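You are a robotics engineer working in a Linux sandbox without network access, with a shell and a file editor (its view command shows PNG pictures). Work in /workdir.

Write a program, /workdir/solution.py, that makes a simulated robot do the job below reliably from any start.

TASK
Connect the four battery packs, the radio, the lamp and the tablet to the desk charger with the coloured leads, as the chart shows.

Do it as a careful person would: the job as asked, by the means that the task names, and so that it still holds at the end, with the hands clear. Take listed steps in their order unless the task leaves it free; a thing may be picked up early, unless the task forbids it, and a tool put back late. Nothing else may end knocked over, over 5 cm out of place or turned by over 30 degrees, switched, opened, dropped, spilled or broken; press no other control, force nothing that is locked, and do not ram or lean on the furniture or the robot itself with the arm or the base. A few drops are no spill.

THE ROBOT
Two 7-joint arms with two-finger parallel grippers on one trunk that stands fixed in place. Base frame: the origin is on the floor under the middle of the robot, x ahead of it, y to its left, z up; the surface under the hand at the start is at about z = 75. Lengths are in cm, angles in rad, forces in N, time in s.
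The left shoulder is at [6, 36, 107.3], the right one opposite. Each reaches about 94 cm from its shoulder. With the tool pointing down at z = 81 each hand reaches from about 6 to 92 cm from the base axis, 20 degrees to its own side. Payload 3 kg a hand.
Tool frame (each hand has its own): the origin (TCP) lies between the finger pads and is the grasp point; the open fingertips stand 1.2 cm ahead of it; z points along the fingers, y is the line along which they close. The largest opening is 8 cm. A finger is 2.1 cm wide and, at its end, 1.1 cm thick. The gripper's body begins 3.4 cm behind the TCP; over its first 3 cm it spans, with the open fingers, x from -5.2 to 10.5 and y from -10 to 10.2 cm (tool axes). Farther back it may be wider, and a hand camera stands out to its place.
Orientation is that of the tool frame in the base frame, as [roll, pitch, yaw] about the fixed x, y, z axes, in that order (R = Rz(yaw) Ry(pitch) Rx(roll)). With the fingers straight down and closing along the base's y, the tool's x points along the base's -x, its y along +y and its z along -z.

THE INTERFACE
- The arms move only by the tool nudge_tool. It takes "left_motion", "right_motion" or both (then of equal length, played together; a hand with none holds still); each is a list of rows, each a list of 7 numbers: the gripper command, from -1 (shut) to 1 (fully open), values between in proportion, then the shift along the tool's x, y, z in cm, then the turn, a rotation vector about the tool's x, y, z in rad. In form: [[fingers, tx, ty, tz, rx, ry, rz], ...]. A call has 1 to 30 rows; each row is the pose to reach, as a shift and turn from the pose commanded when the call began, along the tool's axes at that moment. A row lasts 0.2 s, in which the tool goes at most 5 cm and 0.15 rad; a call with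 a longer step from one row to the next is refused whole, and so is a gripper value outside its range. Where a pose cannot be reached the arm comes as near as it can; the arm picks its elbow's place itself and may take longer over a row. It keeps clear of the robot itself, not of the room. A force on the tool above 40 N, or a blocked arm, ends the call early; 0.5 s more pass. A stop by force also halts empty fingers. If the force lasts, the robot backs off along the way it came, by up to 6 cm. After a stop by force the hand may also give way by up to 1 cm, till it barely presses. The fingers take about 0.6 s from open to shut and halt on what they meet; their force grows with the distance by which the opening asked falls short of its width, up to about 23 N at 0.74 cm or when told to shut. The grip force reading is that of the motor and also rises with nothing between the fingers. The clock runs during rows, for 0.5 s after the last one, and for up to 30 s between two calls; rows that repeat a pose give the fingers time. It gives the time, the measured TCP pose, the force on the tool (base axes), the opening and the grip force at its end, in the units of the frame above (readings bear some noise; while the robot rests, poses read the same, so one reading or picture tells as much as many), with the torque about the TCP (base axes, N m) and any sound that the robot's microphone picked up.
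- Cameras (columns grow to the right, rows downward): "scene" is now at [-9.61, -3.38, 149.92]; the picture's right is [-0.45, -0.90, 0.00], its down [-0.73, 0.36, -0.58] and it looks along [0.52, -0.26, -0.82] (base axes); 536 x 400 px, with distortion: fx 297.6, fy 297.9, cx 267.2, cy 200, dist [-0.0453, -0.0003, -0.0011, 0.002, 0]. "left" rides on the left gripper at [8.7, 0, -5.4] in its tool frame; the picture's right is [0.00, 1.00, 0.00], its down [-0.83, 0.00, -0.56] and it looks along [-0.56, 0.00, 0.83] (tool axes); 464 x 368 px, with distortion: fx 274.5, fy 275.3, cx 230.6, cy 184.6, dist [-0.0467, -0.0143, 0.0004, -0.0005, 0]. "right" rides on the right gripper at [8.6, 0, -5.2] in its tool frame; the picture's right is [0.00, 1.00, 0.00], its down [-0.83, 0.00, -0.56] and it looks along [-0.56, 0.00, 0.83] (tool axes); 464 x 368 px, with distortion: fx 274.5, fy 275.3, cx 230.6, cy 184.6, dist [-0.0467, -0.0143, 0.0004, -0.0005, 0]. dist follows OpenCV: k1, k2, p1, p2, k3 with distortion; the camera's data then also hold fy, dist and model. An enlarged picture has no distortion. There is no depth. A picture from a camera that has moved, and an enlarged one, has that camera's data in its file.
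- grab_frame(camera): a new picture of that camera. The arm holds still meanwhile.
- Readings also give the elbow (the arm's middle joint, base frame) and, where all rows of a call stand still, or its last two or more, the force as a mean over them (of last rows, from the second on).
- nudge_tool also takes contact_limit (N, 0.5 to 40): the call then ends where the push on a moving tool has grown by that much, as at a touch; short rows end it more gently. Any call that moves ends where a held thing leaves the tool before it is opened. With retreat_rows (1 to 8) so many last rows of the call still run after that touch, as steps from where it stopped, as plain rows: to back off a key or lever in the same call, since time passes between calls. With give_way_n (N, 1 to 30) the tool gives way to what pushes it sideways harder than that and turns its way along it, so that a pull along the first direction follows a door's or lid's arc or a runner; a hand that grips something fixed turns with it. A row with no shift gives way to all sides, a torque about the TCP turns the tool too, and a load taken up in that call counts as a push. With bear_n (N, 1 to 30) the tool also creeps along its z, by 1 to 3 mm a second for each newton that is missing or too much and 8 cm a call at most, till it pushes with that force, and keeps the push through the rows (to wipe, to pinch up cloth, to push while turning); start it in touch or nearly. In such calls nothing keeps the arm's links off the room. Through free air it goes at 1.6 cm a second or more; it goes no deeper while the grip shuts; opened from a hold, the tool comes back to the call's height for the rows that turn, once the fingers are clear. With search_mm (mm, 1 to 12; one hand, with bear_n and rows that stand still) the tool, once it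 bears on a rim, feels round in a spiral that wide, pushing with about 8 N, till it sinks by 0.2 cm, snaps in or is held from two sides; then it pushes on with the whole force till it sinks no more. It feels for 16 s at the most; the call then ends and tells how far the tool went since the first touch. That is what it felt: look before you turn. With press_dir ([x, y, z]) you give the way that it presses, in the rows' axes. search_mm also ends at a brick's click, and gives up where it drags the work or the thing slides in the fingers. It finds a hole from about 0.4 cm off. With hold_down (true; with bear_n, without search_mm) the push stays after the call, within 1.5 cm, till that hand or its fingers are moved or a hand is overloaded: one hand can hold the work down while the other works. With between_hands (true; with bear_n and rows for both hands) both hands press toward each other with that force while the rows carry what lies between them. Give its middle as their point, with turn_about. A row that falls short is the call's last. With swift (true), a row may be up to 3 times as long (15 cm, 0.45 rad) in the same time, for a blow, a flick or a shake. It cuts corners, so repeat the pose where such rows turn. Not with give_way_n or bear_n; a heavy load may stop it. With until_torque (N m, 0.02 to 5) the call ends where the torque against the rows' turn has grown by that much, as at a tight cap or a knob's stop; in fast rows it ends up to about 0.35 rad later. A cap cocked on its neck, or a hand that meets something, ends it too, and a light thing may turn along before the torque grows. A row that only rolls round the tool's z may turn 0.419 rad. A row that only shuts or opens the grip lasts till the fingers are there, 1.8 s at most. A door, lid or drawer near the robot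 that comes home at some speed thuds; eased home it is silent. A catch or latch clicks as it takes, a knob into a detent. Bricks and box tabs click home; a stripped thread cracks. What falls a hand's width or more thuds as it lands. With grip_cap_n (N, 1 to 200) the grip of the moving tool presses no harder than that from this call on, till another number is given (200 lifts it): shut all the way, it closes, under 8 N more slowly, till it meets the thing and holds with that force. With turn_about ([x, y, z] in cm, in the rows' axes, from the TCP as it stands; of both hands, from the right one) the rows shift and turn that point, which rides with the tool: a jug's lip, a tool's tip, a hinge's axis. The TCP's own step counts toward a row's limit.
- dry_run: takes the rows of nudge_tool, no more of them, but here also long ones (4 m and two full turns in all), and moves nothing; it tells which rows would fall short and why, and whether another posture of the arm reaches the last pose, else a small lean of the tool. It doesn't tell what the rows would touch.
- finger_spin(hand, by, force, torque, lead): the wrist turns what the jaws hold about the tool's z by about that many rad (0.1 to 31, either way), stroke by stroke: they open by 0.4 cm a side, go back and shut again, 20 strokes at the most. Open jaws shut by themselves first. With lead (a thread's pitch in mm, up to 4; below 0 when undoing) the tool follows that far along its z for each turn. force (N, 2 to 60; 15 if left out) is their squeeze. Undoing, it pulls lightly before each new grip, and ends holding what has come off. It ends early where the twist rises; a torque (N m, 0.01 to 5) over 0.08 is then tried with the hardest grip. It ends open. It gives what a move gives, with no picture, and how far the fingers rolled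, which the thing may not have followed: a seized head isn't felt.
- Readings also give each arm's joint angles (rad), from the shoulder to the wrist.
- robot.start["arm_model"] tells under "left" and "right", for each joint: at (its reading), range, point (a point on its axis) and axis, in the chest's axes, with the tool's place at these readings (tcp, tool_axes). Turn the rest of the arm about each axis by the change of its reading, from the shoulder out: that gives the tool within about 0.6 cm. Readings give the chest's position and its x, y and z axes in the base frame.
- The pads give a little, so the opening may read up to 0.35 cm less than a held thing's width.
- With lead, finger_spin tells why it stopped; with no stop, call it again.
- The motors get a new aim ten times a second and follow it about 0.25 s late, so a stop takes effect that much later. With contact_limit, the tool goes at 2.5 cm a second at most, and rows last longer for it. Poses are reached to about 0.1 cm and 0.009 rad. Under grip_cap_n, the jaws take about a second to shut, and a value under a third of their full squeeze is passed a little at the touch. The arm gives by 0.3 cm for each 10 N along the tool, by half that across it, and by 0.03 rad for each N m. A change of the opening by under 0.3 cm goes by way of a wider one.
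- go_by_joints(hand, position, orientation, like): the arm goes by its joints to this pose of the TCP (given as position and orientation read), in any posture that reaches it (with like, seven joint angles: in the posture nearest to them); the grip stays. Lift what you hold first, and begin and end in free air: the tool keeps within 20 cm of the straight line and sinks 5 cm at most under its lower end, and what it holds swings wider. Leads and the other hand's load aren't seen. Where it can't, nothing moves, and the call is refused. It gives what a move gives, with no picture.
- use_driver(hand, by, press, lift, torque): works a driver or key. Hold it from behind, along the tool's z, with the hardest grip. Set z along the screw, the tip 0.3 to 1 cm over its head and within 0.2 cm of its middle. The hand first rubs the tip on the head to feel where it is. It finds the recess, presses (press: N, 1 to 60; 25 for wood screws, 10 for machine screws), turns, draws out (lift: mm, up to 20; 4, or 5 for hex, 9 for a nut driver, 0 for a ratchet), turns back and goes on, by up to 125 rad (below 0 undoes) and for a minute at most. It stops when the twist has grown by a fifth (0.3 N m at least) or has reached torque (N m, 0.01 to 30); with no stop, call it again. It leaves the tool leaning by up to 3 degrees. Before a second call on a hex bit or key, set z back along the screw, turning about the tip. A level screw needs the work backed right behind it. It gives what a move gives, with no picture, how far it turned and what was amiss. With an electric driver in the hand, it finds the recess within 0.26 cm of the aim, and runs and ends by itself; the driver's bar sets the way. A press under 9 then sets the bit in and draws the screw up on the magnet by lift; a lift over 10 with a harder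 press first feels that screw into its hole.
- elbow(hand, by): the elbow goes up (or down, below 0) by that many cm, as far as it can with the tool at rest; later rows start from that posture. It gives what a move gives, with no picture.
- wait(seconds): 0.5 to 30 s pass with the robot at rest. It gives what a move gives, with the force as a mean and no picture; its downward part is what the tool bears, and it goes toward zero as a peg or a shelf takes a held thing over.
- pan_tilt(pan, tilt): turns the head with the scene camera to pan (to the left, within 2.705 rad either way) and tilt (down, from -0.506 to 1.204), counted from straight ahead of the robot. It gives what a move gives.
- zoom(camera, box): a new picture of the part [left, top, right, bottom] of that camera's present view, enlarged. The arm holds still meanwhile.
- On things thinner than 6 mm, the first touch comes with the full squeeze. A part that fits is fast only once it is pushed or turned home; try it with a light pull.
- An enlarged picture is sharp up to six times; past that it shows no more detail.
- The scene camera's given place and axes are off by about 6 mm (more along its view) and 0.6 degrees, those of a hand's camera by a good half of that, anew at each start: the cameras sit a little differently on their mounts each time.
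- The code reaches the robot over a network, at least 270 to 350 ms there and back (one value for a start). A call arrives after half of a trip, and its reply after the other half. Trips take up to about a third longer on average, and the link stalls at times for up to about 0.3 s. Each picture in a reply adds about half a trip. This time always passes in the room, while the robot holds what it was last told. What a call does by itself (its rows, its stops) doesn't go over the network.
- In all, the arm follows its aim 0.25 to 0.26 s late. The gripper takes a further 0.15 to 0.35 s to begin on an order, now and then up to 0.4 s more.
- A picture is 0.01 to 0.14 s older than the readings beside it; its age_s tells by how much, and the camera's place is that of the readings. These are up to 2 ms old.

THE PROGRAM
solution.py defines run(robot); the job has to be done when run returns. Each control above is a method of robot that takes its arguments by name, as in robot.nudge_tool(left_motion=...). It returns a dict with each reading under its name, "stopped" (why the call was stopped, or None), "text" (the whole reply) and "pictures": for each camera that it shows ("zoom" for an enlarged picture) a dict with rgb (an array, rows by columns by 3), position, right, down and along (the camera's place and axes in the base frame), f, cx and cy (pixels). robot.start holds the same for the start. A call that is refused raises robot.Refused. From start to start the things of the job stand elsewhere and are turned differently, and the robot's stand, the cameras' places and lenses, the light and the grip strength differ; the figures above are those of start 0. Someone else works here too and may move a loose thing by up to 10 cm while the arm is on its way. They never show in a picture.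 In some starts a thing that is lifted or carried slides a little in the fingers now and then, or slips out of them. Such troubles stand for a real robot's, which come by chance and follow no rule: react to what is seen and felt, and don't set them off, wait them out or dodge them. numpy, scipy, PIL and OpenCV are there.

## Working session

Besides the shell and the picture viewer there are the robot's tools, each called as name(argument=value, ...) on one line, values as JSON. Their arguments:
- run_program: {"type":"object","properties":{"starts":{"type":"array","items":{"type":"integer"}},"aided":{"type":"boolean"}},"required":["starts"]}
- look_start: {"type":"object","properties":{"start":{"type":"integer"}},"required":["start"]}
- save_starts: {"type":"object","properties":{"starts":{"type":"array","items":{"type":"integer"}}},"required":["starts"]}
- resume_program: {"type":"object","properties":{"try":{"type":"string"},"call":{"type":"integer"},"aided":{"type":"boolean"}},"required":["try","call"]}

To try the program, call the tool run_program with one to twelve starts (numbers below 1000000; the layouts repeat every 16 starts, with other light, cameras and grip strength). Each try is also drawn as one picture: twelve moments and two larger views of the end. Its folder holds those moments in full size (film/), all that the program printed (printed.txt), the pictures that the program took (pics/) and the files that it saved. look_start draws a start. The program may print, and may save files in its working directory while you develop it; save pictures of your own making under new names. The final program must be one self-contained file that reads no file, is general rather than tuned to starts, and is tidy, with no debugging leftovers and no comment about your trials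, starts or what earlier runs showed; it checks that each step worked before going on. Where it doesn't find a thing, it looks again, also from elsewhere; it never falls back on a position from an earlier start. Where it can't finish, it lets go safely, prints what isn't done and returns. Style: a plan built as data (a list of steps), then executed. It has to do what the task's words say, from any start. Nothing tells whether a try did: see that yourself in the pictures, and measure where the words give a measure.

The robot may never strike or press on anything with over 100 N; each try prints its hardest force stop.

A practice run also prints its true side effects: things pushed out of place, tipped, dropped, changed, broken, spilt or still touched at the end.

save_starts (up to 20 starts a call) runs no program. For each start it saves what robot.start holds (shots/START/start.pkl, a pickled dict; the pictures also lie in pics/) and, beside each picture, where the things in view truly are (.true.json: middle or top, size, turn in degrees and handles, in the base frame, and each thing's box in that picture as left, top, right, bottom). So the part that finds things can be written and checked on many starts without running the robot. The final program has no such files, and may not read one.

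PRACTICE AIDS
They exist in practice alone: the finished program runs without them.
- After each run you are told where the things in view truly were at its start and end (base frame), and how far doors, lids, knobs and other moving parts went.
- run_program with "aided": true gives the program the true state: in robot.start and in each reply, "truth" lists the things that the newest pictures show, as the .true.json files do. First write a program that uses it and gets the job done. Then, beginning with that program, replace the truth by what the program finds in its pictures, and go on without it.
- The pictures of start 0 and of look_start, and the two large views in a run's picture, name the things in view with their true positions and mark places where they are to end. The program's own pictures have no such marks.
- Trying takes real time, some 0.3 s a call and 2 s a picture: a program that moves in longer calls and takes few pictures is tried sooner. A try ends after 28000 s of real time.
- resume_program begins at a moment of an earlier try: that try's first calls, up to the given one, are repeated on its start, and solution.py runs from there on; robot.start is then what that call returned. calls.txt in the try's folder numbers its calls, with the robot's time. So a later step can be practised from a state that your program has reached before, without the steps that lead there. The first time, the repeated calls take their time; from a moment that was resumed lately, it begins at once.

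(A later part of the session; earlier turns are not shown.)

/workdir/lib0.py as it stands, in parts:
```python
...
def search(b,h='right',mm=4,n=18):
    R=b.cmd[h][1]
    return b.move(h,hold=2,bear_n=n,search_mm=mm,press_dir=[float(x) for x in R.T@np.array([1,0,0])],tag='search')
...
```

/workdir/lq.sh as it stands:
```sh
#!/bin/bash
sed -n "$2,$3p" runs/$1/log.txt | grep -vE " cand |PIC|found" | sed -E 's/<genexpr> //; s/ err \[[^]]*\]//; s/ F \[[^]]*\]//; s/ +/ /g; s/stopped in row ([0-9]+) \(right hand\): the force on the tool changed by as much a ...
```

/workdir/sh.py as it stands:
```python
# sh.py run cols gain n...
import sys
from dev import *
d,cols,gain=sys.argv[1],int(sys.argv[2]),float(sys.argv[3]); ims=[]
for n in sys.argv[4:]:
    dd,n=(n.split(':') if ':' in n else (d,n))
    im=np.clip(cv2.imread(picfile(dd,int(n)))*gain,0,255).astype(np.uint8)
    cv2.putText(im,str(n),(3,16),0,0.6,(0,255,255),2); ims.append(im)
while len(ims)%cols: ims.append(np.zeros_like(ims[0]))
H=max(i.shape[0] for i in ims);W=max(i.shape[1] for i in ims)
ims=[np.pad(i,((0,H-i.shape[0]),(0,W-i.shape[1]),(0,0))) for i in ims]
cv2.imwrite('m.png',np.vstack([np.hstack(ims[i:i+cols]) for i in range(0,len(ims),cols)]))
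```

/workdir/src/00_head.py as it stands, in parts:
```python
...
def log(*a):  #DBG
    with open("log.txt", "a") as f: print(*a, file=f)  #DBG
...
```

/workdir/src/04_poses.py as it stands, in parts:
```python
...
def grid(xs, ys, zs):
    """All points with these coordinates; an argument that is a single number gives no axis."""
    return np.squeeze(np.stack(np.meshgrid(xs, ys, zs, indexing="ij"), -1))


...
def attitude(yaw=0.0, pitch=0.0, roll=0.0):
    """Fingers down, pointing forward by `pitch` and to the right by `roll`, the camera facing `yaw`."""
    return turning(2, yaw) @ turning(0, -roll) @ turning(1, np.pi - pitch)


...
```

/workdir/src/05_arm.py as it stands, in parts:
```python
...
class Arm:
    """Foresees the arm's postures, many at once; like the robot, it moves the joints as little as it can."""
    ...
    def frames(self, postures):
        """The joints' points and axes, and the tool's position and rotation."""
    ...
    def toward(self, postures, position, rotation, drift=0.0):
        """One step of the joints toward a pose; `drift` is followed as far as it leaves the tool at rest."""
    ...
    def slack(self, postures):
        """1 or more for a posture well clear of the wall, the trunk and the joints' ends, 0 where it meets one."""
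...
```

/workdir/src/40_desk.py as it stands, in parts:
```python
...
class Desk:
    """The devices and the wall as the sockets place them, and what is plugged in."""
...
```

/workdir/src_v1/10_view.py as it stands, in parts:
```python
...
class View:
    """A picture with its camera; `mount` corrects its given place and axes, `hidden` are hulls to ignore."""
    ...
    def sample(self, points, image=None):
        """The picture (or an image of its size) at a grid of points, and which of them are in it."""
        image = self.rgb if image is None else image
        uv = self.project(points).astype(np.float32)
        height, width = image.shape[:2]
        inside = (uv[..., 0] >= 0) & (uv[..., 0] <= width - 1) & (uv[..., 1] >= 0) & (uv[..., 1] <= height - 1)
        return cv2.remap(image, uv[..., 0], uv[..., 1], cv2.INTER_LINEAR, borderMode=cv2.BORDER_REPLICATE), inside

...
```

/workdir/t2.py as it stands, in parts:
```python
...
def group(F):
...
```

View /workdir/m.png

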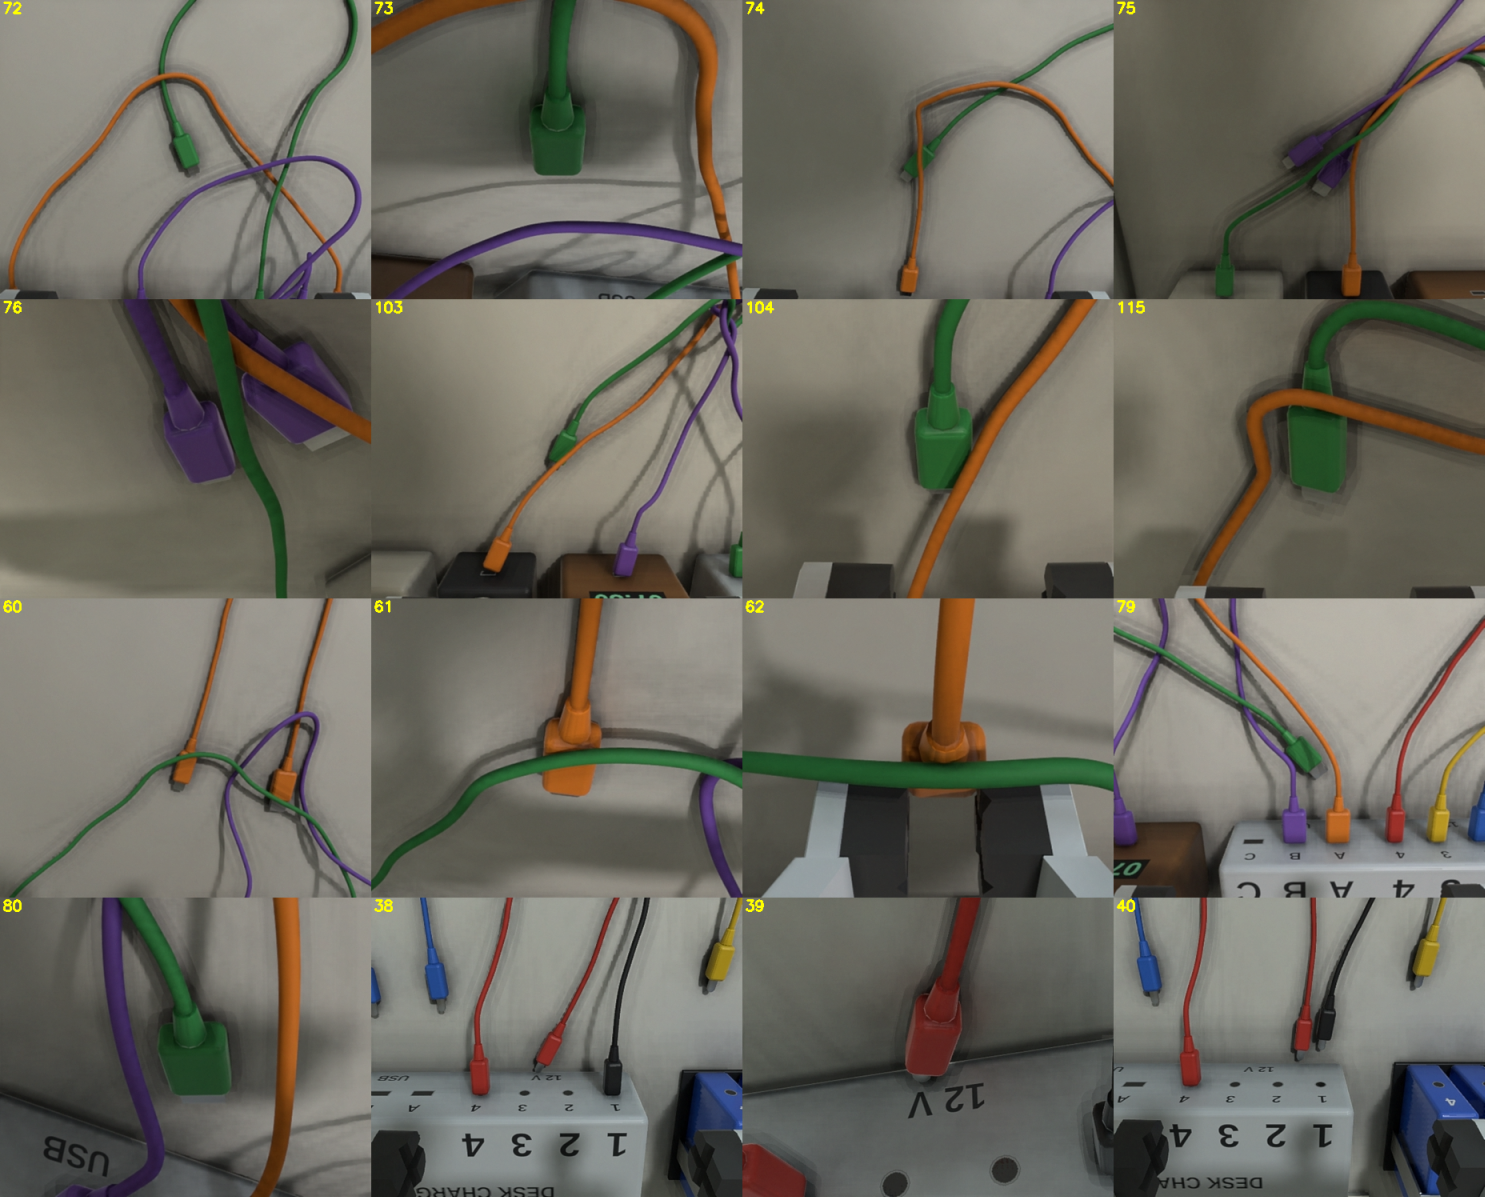

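```bash
cd /workdir && cat > t19.py <<'E'
from dev import *
ims=[]
for d in sys.argv[1:]:
    P=pickle.load(open(f'runs/{d}/pics.pkl','rb')); mount,sock=pickle.load(open(f'runs/{d}/desk.pkl','rb')); desk=Desk(sock)
    f=glob.glob(f'runs/{d}/pics/000_scene.png')
    j=json.load(open(f[0][:-4]+'.json'))
    print(d,desk.face,desk.wall,desk.edge,list(j)[:12])
    v=View(dict(j,rgb=cv2.imread(f[0])[...,::-1]),np.zeros(6),[])
    g=grid(np.arange(desk.face+5,desk.face-50,-.15),np.arange(desk.edge+20,desk.wall-5,-.15),75.)
    im,seen=v.sample(g); im=(im*seen[...,None]).astype(np.uint8)[...,::-1].copy()
    for k in range(0,50,10): cv2.line(im,(0,int((5+k)/.15)),(20,int((5+k)/.15)),(0,0,255),1)
    ims.append(im[:,:700])
cv2.imwrite('m.png',np.vstack([np.hstack(ims[i:i+2]) for i in range(0,len(ims),2)]))
E
python t19.py 023_start17 023_start19 023_start20 023_start29
```

```text
023_start17 56.479380823959715 -69.53140665714795 12.290392653833182 ['position', 'right', 'down', 'along', 'f', 'cx', 'cy', 'fy', 'dist', 'model', 'age_s']
023_start19 61.41818650144475 -54.5909683412323 27.169571990298373 ['position', 'right', 'down', 'along', 'f', 'cx', 'cy', 'fy', 'dist', 'model', 'age_s']
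023_start20 71.50221949380256 -74.53672635900467 7.2506150335330695 ['position', 'right', 'down', 'along', 'f', 'cx', 'cy', 'fy', 'dist', 'model', 'age_s']
023_start29 76.47420321605102 -59.6036279062278 22.20937381804566 ['position', 'right', 'down', 'along', 'f', 'cx', 'cy', 'fy', 'dist', 'model', 'age_s']
```

View /workdir/m.png

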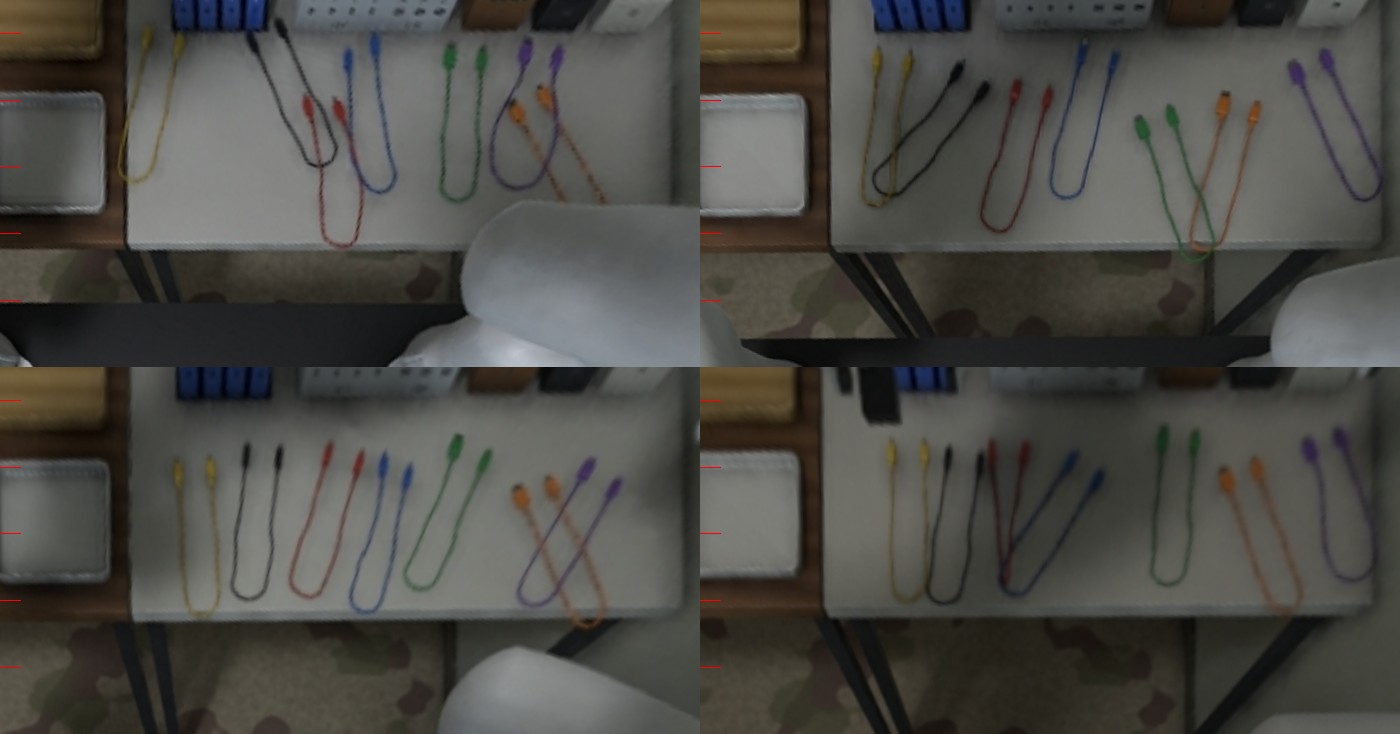

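```bash
cd /workdir && ./lq.sh 023_start27 456 493 200; echo; ./lq.sh 023_start17 1370 1386 200; echo; ./lq.sh 023_start19 1195 1215 200; grep -h "swing" runs/023_start*/log.txt | awk '{print $2}' | sort | uniq -c | tr '\n' ' '
```

```text
STEP deliver port C green misses 0
 554s reach [48.4 -1.32 83.03] [-0. 0.01 -0.1] w 7.99 q [1.2,0.5,-0.6,2.1,0.5,0.7,0.3] 
 559s reach [56.34 -40.23 92.01] [-0. 0. -0.25] w 7.99 q [0.8,0.3,-0.9,2.2,0.3,1.0,-0.3] 
 grasp green flat [57.67 -40.03 75.44] ypr [0.13 -0. 0.01] m0.96 ([0.0,0.35,0.0,1.85,0.0,1.2,0.0],0.05)
 564s reach [55.76 -40.38 81.33] [0.12 0.01 0.35] w 2.78 q [0.3,0.4,-0.2,2.4,1.5,0.1,-1.5] 
 second look green flat [57.67 -40.02 75.44] ypr [0.13 0. 0.] m0.95 green flat [57.67 -40.02 75.44] ypr [0.13 0.01 0.] m0.95
 grasp green flat [57.67 -40.02 75.44] ypr [0.13 0. 0.] m0.95 ([0.0,0.35,0.0,1.85,0.0,1.2,-0.3],0.09)
 567s close_on [55.82 -40.6 78.35] [0.12 0.01 0.35] w 2.78 q [0.2,0.5,-0.2,2.3,1.7,0.1,-1.7] 
 570s close_on [55.81 -40.66 76.81] [0.12 0.01 0.35] w 2.78 q [0.2,0.5,-0.2,2.3,1.8,0.1,-1.8] 
 571s settle [55.84 -40.57 76.61] [0.14 -0. 0.35] w 2.78 q [0.2,0.5,-0.2,2.3,1.8,0.1,-1.8] 
 touch off [-0.03 -0.01 0.04]
 574s close_on [55.84 -40.57 76.6] [0.14 -0. 0.35] w 1.49 q [0.2,0.5,-0.2,2.3,1.8,0.1,-1.8] 
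 576s pick [54.65 -40.53 78.39] [0.14 -0. 0.35] w 1.49 q [0.2,0.5,-0.1,2.3,1.7,0.1,-1.8] 
 grasp green small [58.3 -44.8 75.44] ypr [0.13 0. 0.] m0.00 ([0.0,0.55,0.0,2.05,0.0,1.2,0.0],1.26)
 581s reach [48.42 -40.63 83.02] [0.01 -0. -0.1] w 1.49 q [0.7,0.3,-0.8,2.6,0.4,0.5,-0.4] 
 584s reach [48.48 -37.96 82.96] [0.01 -0. -0.1] w 1.49 q [0.8,0.3,-0.8,2.6,0.4,0.5,-0.3] 
 held green flat [49.68 -37.95 81.1] ypr [0.01 0.45 0.] m0.00 -> green flat [49.67 -37.94 81.01] ypr [0.01 0.5 -0.] m0.90 by [0.03 0.01 -0.09]
 patch 0.64 lean 0
 587s reach [54.5 -37.91 80.61] [0.01 -0.01 0.4] w 1.49 q [0.1,0.4,0.0,2.3,2.1,-0.1,-2.0] 
 589s push_in [57.6 -37.87 79.65] [0.01 -0.01 0.4] w 1.49 q [-0.0,0.5,0.2,2.2,2.0,-0.1,-1.9] 
 591s settle [57.59 -37.89 79.68] [-0. -0. 0.4] w 1.49 q [-0.0,0.5,0.2,2.2,2.0,-0.1,-1.9] 
 596s push_in [59.5 -37.88 79.63] [-0. -0. 0.38] w 1.49 q [-0.3,0.6,0.4,2.1,1.9,-0.3,-1.9] TOUCH 19['heard: snap']
 pushed ['snap'] [0.04 0.01 -0.13]
DONE port C
 598s let_go [59.54 -37.81 79.73] [0. -0. 0.4] w 1.85 q [-0.2,0.6,0.4,2.1,1.8,-0.2,-1.8] 
 600s let_go [58.74 -37.98 81.73] [0. -0. 0.4] w 1.85 q [-0.4,0.5,0.5,2.2,1.9,-0.3,-1.9] 
STEP deliver tablet green misses 0
 swing 4 -0.63 [48.42 -37.88 82.98]
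TROUBLE the arm can't get there clear of the wall and of itself
STEP deliver tablet green misses 1

STEP deliver lamp orange misses 1
 swing 2 0.23 [29.48 -22.03 83.03]
 1675s reach [29.52 -22.02 83.] [-1.09 0. -0.] w 7.96 q [-0.6,-0.6,1.5,3.0,1.3,0.6,0.8] 
 1676s look_down [29.53 -22.05 83.] [-1.09 0. -0.] w 7.96 q [-0.6,-0.7,1.6,3.0,1.4,0.7,0.8] 
 1677s look_down [29.48 -22.01 83.02] [-1.09 0. -0.] w 7.96 q [-0.6,-1.0,1.6,3.0,1.5,1.0,0.7] 
 1681s reach [29.51 -22.01 83.06] [-0. 0. -0.1] w 7.96 q [-0.7,-0.9,1.6,2.9,1.4,1.0,-0.4] 
 swing 0 0.54 [36.88 -31.88 91.75]
 1684s reach [36.82 -31.96 91.76] [-0. -0. -0.25] w 7.96 q [-1.1,-0.9,1.3,2.7,0.9,1.3,-0.6] 
 grasp orange small [35.41 -32.93 75.48] ypr [-0.98 0.01 0.03] m0.95 ([0.0,0.55,0.0,1.85,0.0,1.2,0.3],2.26)
 swing 0 -0.12 [34.63 -31.23 81.2]
TROUBLE the arm can't get there clear of the wall and of itself
 swing 0 0.44 [32.57 -27.13 97.75]

 touch off [0.04 -0.05 -0.05]
 1514s close_on [45.01 -36.19 77.2] [-1.06 0.27 0.55] w 1.66 q [1.6,1.1,-1.0,2.6,1.0,0.5,0.7] 
 1517s close_on [45.01 -36.19 77.2] [-1.06 0.27 0.55] w 1.21 q [1.6,1.1,-1.0,2.6,1.0,0.5,0.7] 
 1518s pick [45.17 -36.21 78.92] [-1.06 0.27 0.55] w 1.21 q [1.7,1.1,-1.1,2.6,1.0,0.5,0.7] 
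 grasp orange flat [53.29 -8.83 75.46] ypr [1.09 0. 0.] m0.00 ([0.0,0.35,0.08,1.85,0.0,1.2,0.0],0.48)
 1524s reach [44.99 -36.23 83.08] [0.01 0. -0.1] w 1.21 q [1.4,0.4,-1.2,2.6,0.7,0.6,-0.5] 
 1526s reach [48.54 -36.41 83.2] [0.01 0. -0.1] w 1.21 q [1.2,0.5,-1.1,2.5,0.8,0.7,-0.5] 
 held orange small [49.13 -36.41 81.12] ypr [0.01 0.92 -0.] m0.00 -> orange small [48.96 -36.43 80.92] ypr [0.01 1.02 0.] m0.94 by [0.05 -0.02 -0.26]
 patch 0.91 lean 0
 swing 3 -0.06 [54.65 -36.3 80.39]
TROUBLE the arm can't get there clear of the wall and of itself
 swing 2 1.05 [44.72 -35.59 79.03]
 1529s reach [48.54 -36.41 83.2] [0.01 0. -0.1] w 1.21 q [1.2,0.5,-1.1,2.5,0.8,0.7,-0.5] 
 1530s put_down [48.43 -36.32 83.04] [-0. 0. -0.1] w 1.21 q [1.3,0.6,-1.2,2.5,1.0,0.8,-0.7] 
 1531s put_down [48.45 -36.31 82.94] [-0. 0. -0.1] w 1.21 q [1.4,0.9,-1.3,2.5,1.2,1.0,-0.8] 
 1536s reach [44.66 -35.54 78.97] [-0. -0. 0.45] w 1.21 q [1.6,0.9,-1.2,2.7,2.3,0.7,-1.4] 
 1538s put_down [44.72 -35.64 77.25] [-0. -0. 0.45] w 1.2 q [1.6,1.0,-1.1,2.7,2.3,0.7,-1.5] TOUCH 8 
 1540s let_go [44.72 -35.64 77.25] [-0. -0. 0.45] w 2.12 q [1.6,1.0,-1.1,2.7,2.3,0.7,-1.5] 
 1542s let_go [43.77 -35.56 79.19] [0. -0. 0.45] w 2.09 q [1.6,0.9,-1.2,2.7,2.3,0.7,-1.5] 
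STEP deliver lamp orange misses 0
     40 0      60 1      52 2      20 3      54 4       4 5       4 6       2 7       2 8 
```

```bash
cd /workdir && cat t16.py | head -50; python - <<'E'
import pickle
s=pickle.load(open('/workdir/shots/0/start.pkl','rb'))
import numpy as np; np.set_printoptions(precision=2,suppress=True)
m=s['arm_model']['right']
for k in ('range','point','axis'): print(k,np.array(m[k]).tolist())
print(m['at'],m['tcp'])
E
for s in 17 19 23 26 29 20 22 24 25 27 28 31; do python - <<E
import pickle
m,s=pickle.load(open('/workdir/runs/023_start$s/desk.pkl','rb')); print($s%16,round(s['pack 1'][0],1),round(s['pack 1'][1],1),end=' | ')
E
done
```

```text
# kinematic dry test of the whole job with a fake robot
from dev import *
import dev
START=pickle.load(open('shots/0/start.pkl','rb'))
class Fake:
    def __init__(s): s.start=START; s.arm=Arm(START,'right'); s.q=np.array(START['right_joint angles'])[None]; s.aim=[a[0] for a in s.arm.frames(s.q)[2:]]; s.low=9; s.swings=0; s.w=8; s.dev=0
    def reply(s):
        p,R=[a[0] for a in s.arm.frames(s.q)[2:]]
        return {'right_position':p,'right_orientation':Rotation.from_matrix(R).as_euler('xyz'),'right_grip_width':s.w,'right_contact_force':np.zeros(3),'right_joint angles':s.q[0],'stopped':None,'text':'','time_s':0}
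    def nudge_tool(s,right_motion,**o):
        p,R=s.aim; poses=[(p+R@np.array(r[1:4]),R@Rotation.from_rotvec(r[4:]).as_matrix()) for r in right_motion]; s.w=4*(right_motion[-1][0]+1)
        way=s.arm.track(s.q,poses); s.q=way[-1]; s.aim=poses[-1]; s.low=min(s.low,s.arm.slack(way).min()); return s.reply()
    def go_by_joints(s,hand,position,orientation,like):
        s.dev=max(s.dev,np.linalg.norm(s.arm.frames((s.q+like)/2)[2]-position)); s.q=np.array([like]); s.swings+=1; return s.reply()
out=[]
dev.log=lambda *a: out.append(' '.join(map(str,a))); dev.log_move=lambda *a:None
def down(w,place,height):
    desk, rotation = w.desk, attitude(0, -0.25)
    eye = np.array([min(place[0] - 0.2 * height, desk.face - 12), place[1], desk.top + height])
    w.travel(*desk.off_the_wall(*within_reach(eye - rotation @ CAMERA_IN_TOOL, rotation)), opening=8)
def job(w,k,plug):
    d,h=w.desk,w.hand
    down(w,plug.middle,24); g=plan_grasp(d,plug,k)
    if g is None: return 'nograsp'
    w.hover(g); h.move(g.position); held=plug.seen_from(h.position,h.rotation)
    along = held.axes[:, 0] * (1, 0, 1) / np.hypot(*held.axes[::2, 0]); held=held.at(held.point(-1.4) * (1, 0, 1) + 1.4 * along, np.c_[along, LEFT, np.cross(along, LEFT)])
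    h.shift((-max(0, plug.point(plug.tip)[0] - (d.face - 4)),0,1.8))
    w.travel(*d.off_the_wall(np.array([d.face - 13, d.sockets[k][1], d.top + CARRY_HEIGHT]),attitude(0,-0.1)))
    n=d.way_in(held,k)
    if n is None: return 'nowayin'
    axes = level(*LEANS[n]); ready = held.hand_pose(d.sockets[k] - held.tip * axes[:, 0] - 0.9 * FORWARD, axes)
    h.reach(h.aim,d.off_the_wall(ready[0] + (-3, 0, 1), ready[1]), then=[ready,ready[0]+2*FORWARD,w.upright(ready[0])]); h.move(ready,ready[0]+1.8*FORWARD); h.shift(-2.2*h.aim[1][:,2])
if __name__=='__main__':
  for s in eval(sys.argv[1]):
    w=state(s); f=Fake(); w.robot=f; w.hand=Hand(f,'right'); w.hand.take(f.reply()); w.hand.aim=f.aim; w.hand.arm.wall=f.arm.wall=w.desk.wall; t=time.time(); res=[]
    h=w.hand; h.move(((42,-15,112),attitude())); d=w.desk; face,middle,height=d.face,d.sockets['pack 1'][1]-5.1,78.6
    h.reach(h.aim,(np.array([face - 14, middle - 4, height + 20]), attitude(0, 0.2)))
    for n,(along,*angles) in enumerate(STATIONS+MORE_STATIONS*(len(sys.argv)>2)):
        pose = within_reach(*pose_to_see(np.array([face, middle + along, height]) - 1.4 * UP, 19, attitude(*angles))); f.low=9
        try: h.reach(h.aim, pose, then=[(pose[0] + 4 * LEFT, UPRIGHT)])
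        except Awkward: res.append(f'station {n} '+out[-1])
        if f.low<0.7: res.append(f'station {n} {f.low:.2f}')
    w.travel(d.sockets["port A"] + (18-30,-1, 15+22), attitude(0,.5)); res.append(f.swings)
    for y in np.linspace(d.wall + 14, d.edge - 14, 3): down(w,np.array([face-13,y,75]),30)
    for st in plan_leads(w)[:-1]:
        f.low=9; n=f.swings; out.clear()
        try: r=job(w,st.socket,w.lying[st.socket])
        except Trouble as e: r='AWK '+traceback.extract_tb(e.__traceback__)[2].name+' '+out[-1]+str(f.q.round(1))
        if r or f.low<0.8: res.append(f'{st.socket}: {r or ""} {f.low:.2f}')
    print(s,'swings',f.swings,'dev',round(f.dev,2),round(time.time()-t),res)
range [[-2.86234, 2.86234], [-1.72788, 1.72788], [-2.86234, 2.86234], [0.10472, 3.03687], [-2.86234, 2.86234], [-0.57596, 3.12414], [-3.64774, 2.07694]]
point [[6.0, -36.0, 0.0], [6.0, -36.0, 0.0], [-9.19, -31.65, 27.37], [-2.28, -33.49, 31.49], [33.79, -43.35, 19.47], [33.79, -43.35, 19.47], [42.27, -45.69, 8.78]]
axis [[0.0, 0.0, 1.0], [0.2752, 0.9614, 0.0], [-0.4806, 0.1376, 0.8661], [0.2613, 0.9652, -0.0083], [0.8353, -0.2304, -0.4991], [0.2659, 0.964, 0.0], [0.0001, 0.0, -1.0]]
[-0.27873, -0.5236, 0.01658, 2.61677, 0.0096, 1.04807, -0.26965] [42.27, -45.69, -1.22]
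1 56.5 3.8 | 3 61.4 18.7 | 7 61.5 18.7 | 10 61.4 18.7 | 13 76.5 13.7 | 4 71.5 -1.2 | 6 61.4 8.7 | 8 71.4 18.7 | 9 61.4 -1.3 | 11 61.4 -1.3 | 12 56.4 3.7 | 15 66.5 8.7 | 
```

```bash
cd /workdir && cat > t20.py <<'E'
from dev import *
START=pickle.load(open('shots/0/start.pkl','rb')); arm=Arm(START,'right')
rng=np.random.default_rng(0)
def sols(p,R):
    q=rng.uniform(arm.ends[:,0],arm.ends[:,1],(150,7)); q[:,1]=rng.uniform(-1.2,1.5,150); q[:,3]=2.4; q[:,5]=rng.uniform(.3,1.5,150);q[:,0]*=.7;q[:,2]*=.7
    for _ in range(25): q=arm.toward(q,p,R)
    q=(q-arm.ends.mean(1)+np.pi)%(2*np.pi)-np.pi+arm.ends.mean(1)
    _,_,t,A=arm.frames(q); ok=(np.linalg.norm(t-p,axis=1)<.1)&(np.abs(A-R).max((1,2))<.01)
    return q[ok]
for wall in (-69.5,):
  arm.wall=wall
  for pitch in (0.2,0.35,0.5):
    print('wall',wall,'pitch',pitch,'y=',list(range(-10,-62,-6)))
    for x in (30,33,36,39,42,48,55):
        row=[]
        for y in range(-10,-62,-6):
            q=sols(np.array([x,y,76.7]),attitude(0,pitch)); s=np.minimum(arm.slack(q),q[:,5]/0.35)
            el=arm.frames(q)[0][:,3,1]; side=(q[:,4]>0)
            row.append('/'.join(f'{np.max(s[m],initial=-.99):4.1f}' for m in (side,~side)))
        print(x,' '.join(row))
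E
python t20.py
```

```text
wall -69.5 pitch 0.2 y= [-10, -16, -22, -28, -34, -40, -46, -52, -58]
30  1.4/ 0.3  1.1/ 0.0  0.7/ 0.2  0.5/ 0.2  0.5/ 0.1  0.6/ 0.2  0.6/ 0.3  1.0/ 0.3  1.3/ 0.0
33  1.3/ 0.5  1.3/ 0.1  0.9/ 0.1  0.6/ 0.1  0.7/ 0.1  0.7/ 0.4  0.9/ 0.4  1.2/ 0.2  1.6/ 0.1
36  1.4/ 0.6  1.4/ 0.5  1.2/ 0.2  1.1/ 0.3  1.0/ 0.4  1.0/ 0.5  1.2/ 0.4  1.5/ 0.2  1.7/-0.2
39  1.3/ 0.7  1.5/ 0.7  1.5/ 0.6  1.3/ 0.6  1.3/ 0.6  1.4/ 0.6  1.5/ 0.5  1.8/ 0.2  1.9/-0.1
42  1.5/ 0.8  1.3/ 0.8  1.4/ 0.9  1.4/ 0.9  1.4/ 0.8  1.7/ 0.6  1.8/ 0.5  1.8/ 0.2  1.7/ 0.1
48  1.5/ 1.1  1.6/ 1.1  1.5/ 1.2  1.6/ 1.2  1.5/ 0.9  1.5/ 0.7  1.8/ 0.6  1.8/ 0.4  1.7/ 0.3
55  1.6/ 1.4  1.5/ 1.5  1.6/ 1.4  1.6/ 1.0  1.7/ 1.0  1.5/ 0.8  1.7/ 0.7  1.7/ 0.6  1.8/ 0.5
wall -69.5 pitch 0.35 y= [-10, -16, -22, -28, -34, -40, -46, -52, -58]
30  1.2/ 0.2  0.8/ 0.5  0.8/ 0.7  0.5/ 0.4  0.3/ 0.0  0.4/-0.0  0.7/ 0.1  1.0/ 0.3  1.3/-0.1
33  1.2/ 0.3  1.1/ 0.4  0.8/ 0.6  0.7/ 0.3  0.6/ 0.1  0.7/ 0.1  1.0/ 0.2  1.2/ 0.2  1.6/ 0.0
36  1.2/ 0.2  1.3/ 0.3  1.2/ 0.5  1.0/ 0.4  0.9/ 0.2  1.0/ 0.5  1.2/ 0.5  1.4/ 0.3  1.8/ 0.1
39  1.2/ 0.6  1.2/ 0.2  1.4/ 0.3  1.2/ 0.3  1.2/ 0.5  1.3/ 0.4  1.5/ 0.5  1.6/ 0.2  1.9/-0.1
42  1.3/ 0.6  1.3/ 0.4  1.5/ 0.4  1.6/ 0.5  1.5/ 0.5  1.5/ 0.6  1.6/ 0.3  1.8/ 0.2  1.9/-0.3
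48  1.4/ 0.7  1.2/ 0.8  1.3/ 0.7  1.4/ 0.8  1.5/ 0.8  1.4/ 0.6  1.7/ 0.4  1.7/ 0.2  1.9/-0.6
55  1.3/ 0.9  1.3/ 1.1  1.5/ 1.0  1.3/ 1.1  1.4/ 0.9  1.5/ 0.6  1.6/ 0.4  1.7/ 0.2  1.8/-0.1
wall -69.5 pitch 0.5 y= [-10, -16, -22, -28, -34, -40, -46, -52, -58]
30  0.7/ 0.7  0.7/ 0.9  0.3/ 0.6 -0.0/ 0.2 -0.3/-0.2 -0.0/-0.3  0.4/-0.1  1.0/ 0.2  1.0/-0.2
33  0.9/ 0.7  0.9/ 0.9  0.6/ 0.7  0.1/ 0.3  0.0/-0.0  0.3/-0.1  0.6/-0.1  1.1/-0.0  1.4/-0.1
36  0.9/ 0.6  1.1/ 0.8  0.9/ 0.7  0.4/ 0.3  0.4/ 0.0  0.5/ 0.1  0.8/-0.1  1.2/-0.1  1.6/-0.2
39  1.1/ 0.4  1.1/ 0.7  1.1/ 0.6  0.8/ 0.3  0.7/ 0.0  0.7/ 0.0  1.0/ 0.0  1.3/-0.1  1.6/-0.3
42  1.1/ 0.5  1.3/ 0.6  1.1/ 0.6  0.9/ 0.3  0.9/ 0.2  0.9/ 0.1  1.1/ 0.1  1.3/-0.1  1.6/-0.4
48  1.1/ 0.7  1.1/ 0.6  1.2/ 0.5  1.0/ 0.4  1.1/ 0.2  1.1/ 0.3  1.3/ 0.2  1.5/-0.1  1.7/-0.7
55  1.0/ 0.7  1.2/ 0.8  1.1/ 0.7  1.2/ 0.6  1.4/ 0.6  1.4/ 0.5  1.5/ 0.4  1.7/ 0.1  1.8/-0.9
```

```bash
cd /workdir && grep CHECK runs/023_start31/log.txt | sed -E 's/ +/ /g' | head -8 | cut -c1-150; echo; grep -h CHECK runs/023_start*/log.txt | sed -E 's/.* m([0-9.]+) .*/\1/' | sort -n | awk '{printf "%s ", $1} NR>75{exit}'; echo; cat > t21.py <<'E'
import sys,glob,re
for f in sorted(glob.glob(f'runs/{sys.argv[1]}_start*/log.txt')):
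    L=open(f).read().split('\n')
    for i,l in enumerate(L):
        if l.startswith('TROUBLE') and sys.argv[2] in l and 'in drag' not in l:
            B=L[max(0,i-22):i]
            pic=[b.split()[1] for b in B if 'PIC' in b][-1]; g=[b for b in B if b.startswith('    grasp') ]
            sl=[b for b in B if 'second look' in b][-1]; k=B.index(sl); g=B[k+1] if 'grasp' in B[k+1] else [b for b in B[:k] if 'grasp' in b][-1]
            w=[float(re.search(r' w ([\d.]+)',b).group(1)) for b in B[k:] if 'close_on' in b]
            print(f.split('/')[1][-2:],i,'pic',pic,re.sub(r' +',' ',g[10:]).replace(', ',','),'w',w[-2:])
E
python t21.py 023 "hold it alone"
```

```text
CHECK pack 1 blue round [66.66 8.69 78.65] ypr [ 0. -0. 0.01] m0.79 [ 0.11 0.02 -0. ]
CHECK pack 2 black round [66.69 5.26 78.65] ypr [ 0.01 -0. 0.01] m0.79 [ 0.15 0.01 -0. ]
CHECK pack 3 red round [66.61 1.82 78.65] ypr [ 0.01 -0. -0. ] m0.83 [ 0.06 -0.04 -0. ]
CHECK pack 4 yellow round [66.58 -1.54 78.65] ypr [-0.02 -0. -0.01] m0.81 [ 0.04 -0. -0. ]
CHECK port 1 black round [66.17 -9.82 78.65] ypr [0.1 0. 0.01] m0.58 [-0.37 -0.3 -0.01]
CHECK port 2 blue round [ 66.67 -12.4 78.67] ypr [ 0. -0. 0.01] m0.81 [ 0.13 0.03 -0. ]
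CHECK port 3 yellow round [ 66.66 -15.33 78.67] ypr [-0.01 -0. -0. ] m0.83 [ 0.11 0. -0. ]
CHECK port 4 red round [ 66.6 -18.25 78.67] ypr [-0. -0. -0.01] m0.82 [ 0.06 -0.02 -0. ]

0.00 0.00 0.00 0.00 0.00 0.00 0.00 0.00 0.00 0.00 0.00 0.00 0.00 0.00 0.00 0.00 0.00 0.00 0.00 0.00 0.00 0.00 0.00 0.00 0.00 0.00 0.00 0.00 0.00 0.00 0.00 0.00 0.00 0.37 0.41 0.41 0.42 0.43 0.43 0.43 0.44 0.44 0.45 0.45 0.46 0.46 0.49 0.51 0.52 0.52 0.54 0.56 0.57 0.58 0.59 0.60 0.61 0.61 0.62 0.65 0.66 0.67 0.67 0.68 0.69 0.70 0.70 0.70 0.70 0.71 0.71 0.71 0.73 0.74 0.74 0.74 
17 419 pic 34 red round [ 46.55 -15.56 75.61] ypr [ 0.35 0.02 -0.04] m0.82 ([0.45,0.35,-0.15,2.3,0.0,2.0,-0.6],4.91) w [0.02, 2.1]
17 556 pic 46 red round [43.61 -4.48 75.72] ypr [0.12 0.05 0.27] m0.90 ([0.0,0.2,-0.28,2.3,0.0,1.2,-0.3],1.14) w [0.0, 2.12]
17 1193 pic 111 blue round [ 35.09 -16.01 75.68] ypr [-0.49 0.06 -0.08] m0.84 ([0.0,0.35,0.0,1.85,0.0,1.2,0.0],0.0) w [1.35, 2.35]
19 758 pic 66 green flat [ 46.79 -16.59 75.4 ] ypr [0.31 0.02 0.01] m0.94 ([0.0,0.48,0.08,1.85,0.0,1.2,0.0],1.69) w [1.11, 2.6]
19 925 pic 81 green small [ 50.45 -38.63 75.48] ypr [-0.35 0.03 0.05] m0.94 ([0.0,0.0,0.0,2.05,0.45,1.2,0.0],3.73) w [1.46, 2.46]
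19 1098 pic 104 orange small [38.23 9.43 75.62] ypr [-0.24 0.06 -0.07] m0.85 ([0.0,0.55,0.0,2.05,0.0,1.2,0.0],0.66) w [1.43, 2.44]
19 1119 pic 106 orange small [38.26 9.43 75.62] ypr [-0.18 0.06 -0.06] m0.85 ([0.0,0.55,0.0,1.85,0.0,1.2,0.3],2.26) w [1.47, 2.44]
19 1440 pic 154 orange small [ 41.29 -19.32 75.44] ypr [ 1.26 0.02 -0.05] m0.92 ([0.0,0.55,0.0,2.05,0.0,1.2,0.0],0.92) w [0.81, 2.33]
19 1461 pic 156 orange small [ 41.52 -19.55 75.73] ypr [ 1.19 0.07 -0.02] m0.72 ([0.0,0.55,0.08,1.85,0.0,1.2,0.3],2.91) w [0.81, 2.29]
19 1626 pic 170 orange small [ 38.21 -23. 75.42] ypr [ 1.26 0.01 -0.14] m0.84 ([0.0,0.55,0.0,2.05,0.0,1.2,0.0],0.67) w [0.84, 2.35]
19 1649 pic 172 orange small [ 38.27 -23.11 75.42] ypr [ 1.24 0.01 -0.14] m0.84 ([0.0,0.55,0.0,1.85,0.0,1.2,0.3],2.44) w [0.83, 2.33]
20 201 pic 21 black round [64.23 -9.48 75.56] ypr [ 0.19 -0.04 0.23] m0.83 ([0.0,0.35,-0.28,1.85,0.0,1.2,0.0],0.32) w [0.01, 2.07]
20 222 pic 23 black round [63.88 -5.19 75.63] ypr [ 0.88 -0.02 0.26] m0.73 ([-0.15,0.35,-0.28,1.85,0.0,1.2,-0.3],2.78) w [0.01, 2.09]
20 277 pic 26 black round [52.95 -5.65 75.79] ypr [ 0.48 -0.02 0.24] m0.79 ([-0.15,0.35,-0.28,2.3,0.0,1.2,0.0],2.28) w [0.0, 2.12]
20 298 pic 28 black round [53.01 -4.51 75.87] ypr [ 0.58 -0.18 0.82] m0.81 ([0.0,0.35,-0.28,1.85,0.0,1.2,-0.3],1.76) w [0.0, 2.09]
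20 1148 pic 113 green small [ 55.55 -59.98 75.6 ] ypr [-0.16 0.01 0.27] m0.91 ([0.0,0.35,-0.28,1.85,0.0,1.2,0.0],3.31) w [0.12, 2.34]
20 1263 pic 129 orange small [ 69.85 -66.86 75.39] ypr [-0.44 -0. 0. ] m0.78 ([0.3,0.55,0.08,1.85,0.0,3.4,1.3],2.9) w [0.73, 2.27]
20 1284 pic 131 orange small [ 70.88 -65.17 75.45] ypr [-0.25 -0.02 -0. ] m0.78 ([0.15,0.55,0.08,1.85,0.0,1.2,0.3],2.86) w [0.76, 2.3]
20 1328 pic 135 orange small [ 71.1 -64.58 75.46] ypr [-0.19 -0.02 0.01] m0.79 ([0.15,0.55,0.0,2.05,0.0,1.2,0.3],3.28) w [0.76, 2.27]
20 1349 pic 137 orange small [ 71.27 -64.11 75.46] ypr [-0.16 -0.02 -0.01] m0.77 ([0.0,0.55,0.0,2.05,0.0,1.2,0.0],2.69) w [0.8, 2.3]
20 1394 pic 141 orange small [ 71.23 -63.93 75.45] ypr [-0.15 -0.01 -0. ] m0.76 ([0.0,0.55,0.0,2.05,0.0,1.2,-0.3],2.54) w [0.76, 2.3]
25 366 pic 34 blue round [ 54.04 -26.34 75.55] ypr [ 0.03 0.03 -0.02] m0.90 ([0.0,0.0,0.0,2.3,0.45,1.2,-0.3],1.62) w [0.16, 2.15]
25 689 pic 63 orange flat [ 50.21 -32.5 75.69] ypr [-0. 0.38 -0.74] m0.87 ([0.0,0.35,0.28,1.85,0.0,1.2,0.0],0.49) w [0.82, 2.61]
25 709 pic 65 orange flat [ 50.6 -33.14 75.62] ypr [-0.09 0.07 -0.02] m0.79 ([0.0,0.0,0.0,1.85,0.45,1.2,0.3],2.41) w [0.93, 2.65]
25 759 pic 69 orange flat [ 40.25 -28.04 75.73] ypr [ 0.83 0.35 -0.68] m0.75 ([0.0,0.35,0.28,1.85,0.0,1.2,0.0],1.92) w [1.71, 2.67]
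25 787 pic 71 orange flat [ 40.36 -28.11 75.74] ypr [ 0.74 0.39 -0.81] m0.80 ([0.0,0.35,0.28,1.85,0.0,1.2,-0.3],1.13) w [0.79, 2.59]
25 1106 pic 106 orange flat [ 49.91 -43.38 75.4 ] ypr [ 1.97 -0.03 -0.08] m0.75 ([0.15,0.0,0.0,1.85,0.45,1.2,0.3],1.77) w [0.81, 2.57]
25 1126 pic 108 orange flat [ 49.52 -43.78 75.66] ypr [ 0.21 0.04 -0.06] m0.84 ([0.0,0.35,0.0,1.85,0.0,1.2,0.3],1.48) w [0.81, 2.6]
26 413 pic 51 red round [50.29 1.34 75.67] ypr [-0.83 0.04 0.1 ] m0.69 ([-0.45,0.35,0.15,2.3,0.0,2.0,0.6],4.97) w [0.28, 2.07]
26 526 pic 60 red round [46.64 -7.44 75.57] ypr [0.08 0.01 0.02] m0.84 ([0.0,0.35,0.0,1.85,0.0,1.2,0.3],0.1) w [1.44, 2.46]
26 546 pic 62 red round [46.66 -7.35 75.56] ypr [ 0.1 -0.01 0.02] m0.83 ([0.0,0.48,0.0,1.85,0.0,1.2,0.3],1.63) w [1.43, 2.47]
31 196 pic 20 black round [60.46 -7.04 75.55] ypr [ 0.32 -0.09 0.74] m0.85 ([0.0,0.35,-0.28,2.05,0.0,1.2,-0.3],0.62) w [0.02, 2.14]
```

```bash
cd /workdir && cat > t22.py <<'E'
import sys,glob,re,collections
C=collections.defaultdict(collections.Counter)
for r in sys.argv[1:]:
 for f in sorted(glob.glob(f'runs/{r}_start*/log.txt')):
    L=open(f).read().split('\n')
    for i,l in enumerate(L):
        if 'second look' in l:
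            g=L[i+1] if L[i+1].startswith('    grasp') and 'None' not in L[i+1] else [b for b in L[i-12:i] if b.startswith('    grasp')][-1]
            row=eval(re.search(r'\((\[.*\]), ',g).group(1)); kind=g.split()[2]
            res='ok'
            for m in L[i+1:i+25]:
                if m.startswith('TROUBLE'): res=m[8:22]; break
                if 's pick ' in m: break
            C[(kind,'roll',abs(row[2]))][res]+=1; C[(kind,'lift',row[4])][res]+=1
for k in sorted(C): print(k,dict(C[k]))
E
python t22.py 023; python sh.py 023_start25 4 1.3 60 61 62 63 023_start26:59 023_start26:60 023_start20:20 023_start20:21 023_start19:66 023_start19:104 023_start19:154 023_start20:135; python -c "
import cv2;i=cv2.imread('m.png');cv2.imwrite('m.png',cv2.resize(i,None,fx=.7,fy=.7,interpolation=cv2.INTER_AREA))"
```

```text
('flat', 'lift', 0.0) {'ok': 39, 'the fingers do': 5, 'something is u': 2}
('flat', 'lift', 0.45) {'ok': 1, 'the fingers do': 2}
('flat', 'roll', 0.0) {'ok': 30, 'the fingers do': 3}
('flat', 'roll', 0.08) {'ok': 7, 'the fingers do': 1, 'something is u': 2}
('flat', 'roll', 0.15) {'ok': 2}
('flat', 'roll', 0.28) {'the fingers do': 3, 'ok': 1}
('round', 'lift', 0.0) {'ok': 118, 'the fingers do': 11, 'something is u': 2}
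('round', 'lift', 0.45) {'ok': 12, 'something is u': 3, 'the fingers do': 1}
('round', 'roll', 0.0) {'ok': 116, 'something is u': 4, 'the fingers do': 4}
('round', 'roll', 0.08) {'ok': 3, 'something is u': 1}
('round', 'roll', 0.15) {'the fingers do': 2, 'ok': 6}
('round', 'roll', 0.28) {'the fingers do': 6, 'ok': 5}
('small', 'lift', 0.0) {'ok': 54, 'the fingers do': 12, 'something is u': 2}
('small', 'lift', 0.45) {'ok': 6, 'the fingers do': 1}
('small', 'roll', 0.0) {'ok': 50, 'the fingers do': 9, 'something is u': 1}
('small', 'roll', 0.08) {'the fingers do': 3, 'ok': 4}
('small', 'roll', 0.15) {'ok': 3, 'something is u': 1}
('small', 'roll', 0.28) {'ok': 3, 'the fingers do': 1}
```

View /workdir/m.png

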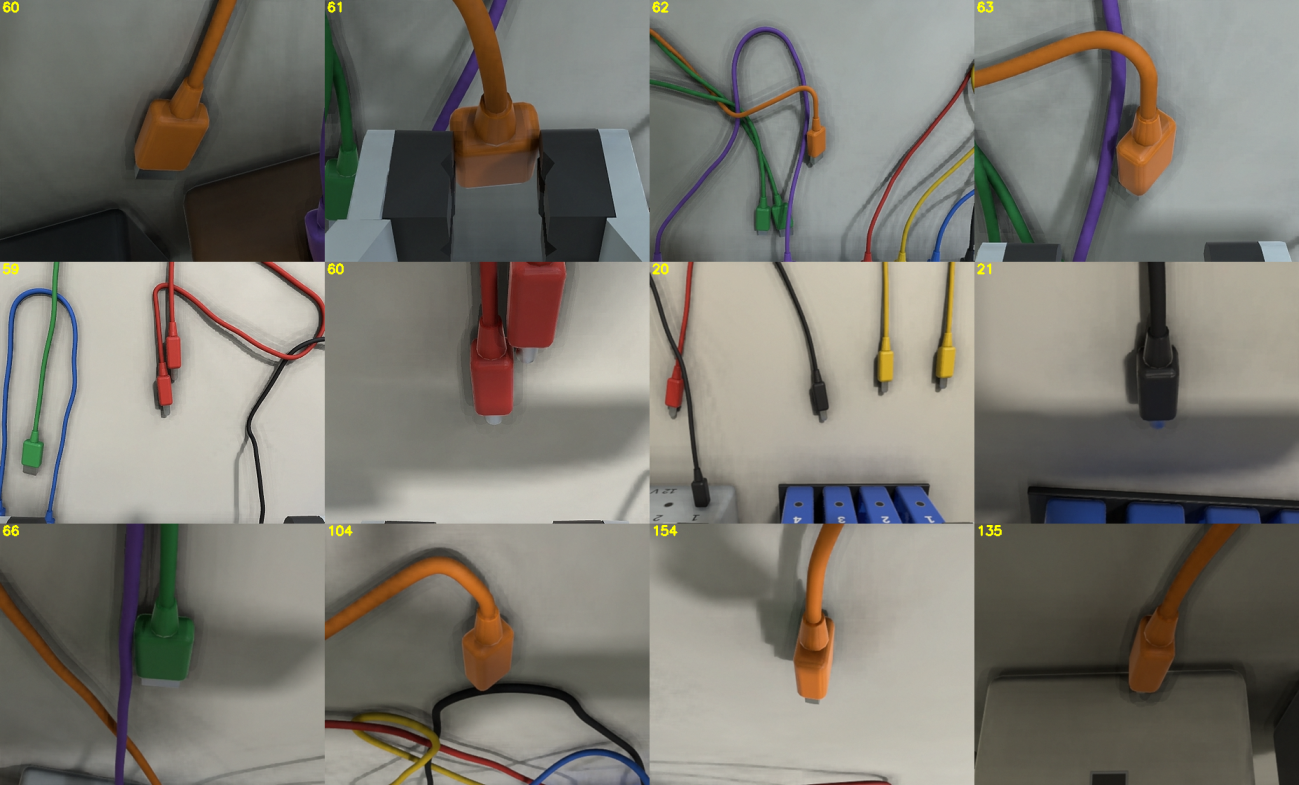

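```bash
cd /workdir && sed -i 's/for pitch in (0.2,0.35,0.5):/for pitch in (-0.3,-0.6,-0.9):/; s/for x in (30,33,36,39,42,48,55):/for x in (13,17,21,25,30):/; s/range(-10,-62,-6)/range(8,-62,-11)/g; s/76.7/78/' t20.py && python t20.py
```

```text
wall -69.5 pitch -0.3 y= [8, -3, -14, -25, -36, -47, -58]
13  1.6/ 1.1  1.6/ 0.8  0.1/-0.8 -0.6/-0.6 -0.5/-0.5 -0.6/-0.6 -0.2/-0.8
17  1.8/ 1.3  1.6/ 1.1  0.5/-0.3 -0.9/-0.8 -0.7/-0.7 -0.8/-0.9  0.3/-0.3
21  1.9/ 1.4  1.6/ 1.3  1.0/ 0.2 -0.4/-1.0 -1.0/-1.0 -0.5/-1.0  0.8/ 0.2
25  2.0/ 1.6  1.8/ 1.5  1.4/ 0.7  0.3/-0.4 -0.2/-0.8  0.2/-0.4  1.1/ 0.7
30  2.2/ 1.8  2.0/ 1.7  1.7/ 1.3  1.2/ 0.5  0.8/ 0.2  1.1/ 0.5  1.8/ 1.2
wall -69.5 pitch -0.6 y= [8, -3, -14, -25, -36, -47, -58]
13  2.3/ 1.6  1.9/ 1.4  0.8/-0.0 -0.6/-1.0 -1.0/-1.0 -1.0/-1.0  0.3/-0.2
17  2.4/ 1.8  2.2/ 1.6  1.2/ 0.5  0.1/-0.6 -0.5/-1.0 -0.2/-0.7  0.8/ 0.5
21  2.5/ 1.9  2.4/ 1.9  1.6/ 1.1  0.8/ 0.1  0.1/-0.3  0.5/ 0.1  1.2/ 1.0
25  2.4/ 2.0  2.6/ 2.0  1.9/ 1.6  1.4/ 0.8  1.0/ 0.5  1.2/ 0.8  1.7/ 1.6
30  2.3/ 2.0  2.6/ 2.2  2.4/ 2.2  1.9/ 1.6  1.6/ 1.3  1.8/ 1.6  2.2/ 2.2
wall -69.5 pitch -0.9 y= [8, -3, -14, -25, -36, -47, -58]
13  2.4/ 1.3  2.5/ 1.7  1.5/ 0.8  0.6/-0.3 -0.1/-0.6  0.0/-0.3  0.9/ 0.6
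17  2.3/ 1.4  2.6/ 1.8  1.9/ 1.4  1.2/ 0.5  0.7/ 0.2  0.7/ 0.5  1.4/ 1.3
21  2.2/ 1.5  2.5/ 1.8  2.2/ 1.9  1.7/ 1.2  1.3/ 1.0  1.3/ 1.2  1.9/ 1.9
25  2.2/ 1.6  2.5/ 1.8  2.6/ 2.2  2.1/ 1.8  1.8/ 1.6  1.9/ 1.8  2.2/ 2.4
30  2.0/ 1.4  2.3/ 1.9  2.5/ 2.2  2.6/ 2.5  2.4/ 2.3  2.5/ 2.5  2.2/ 2.4
```

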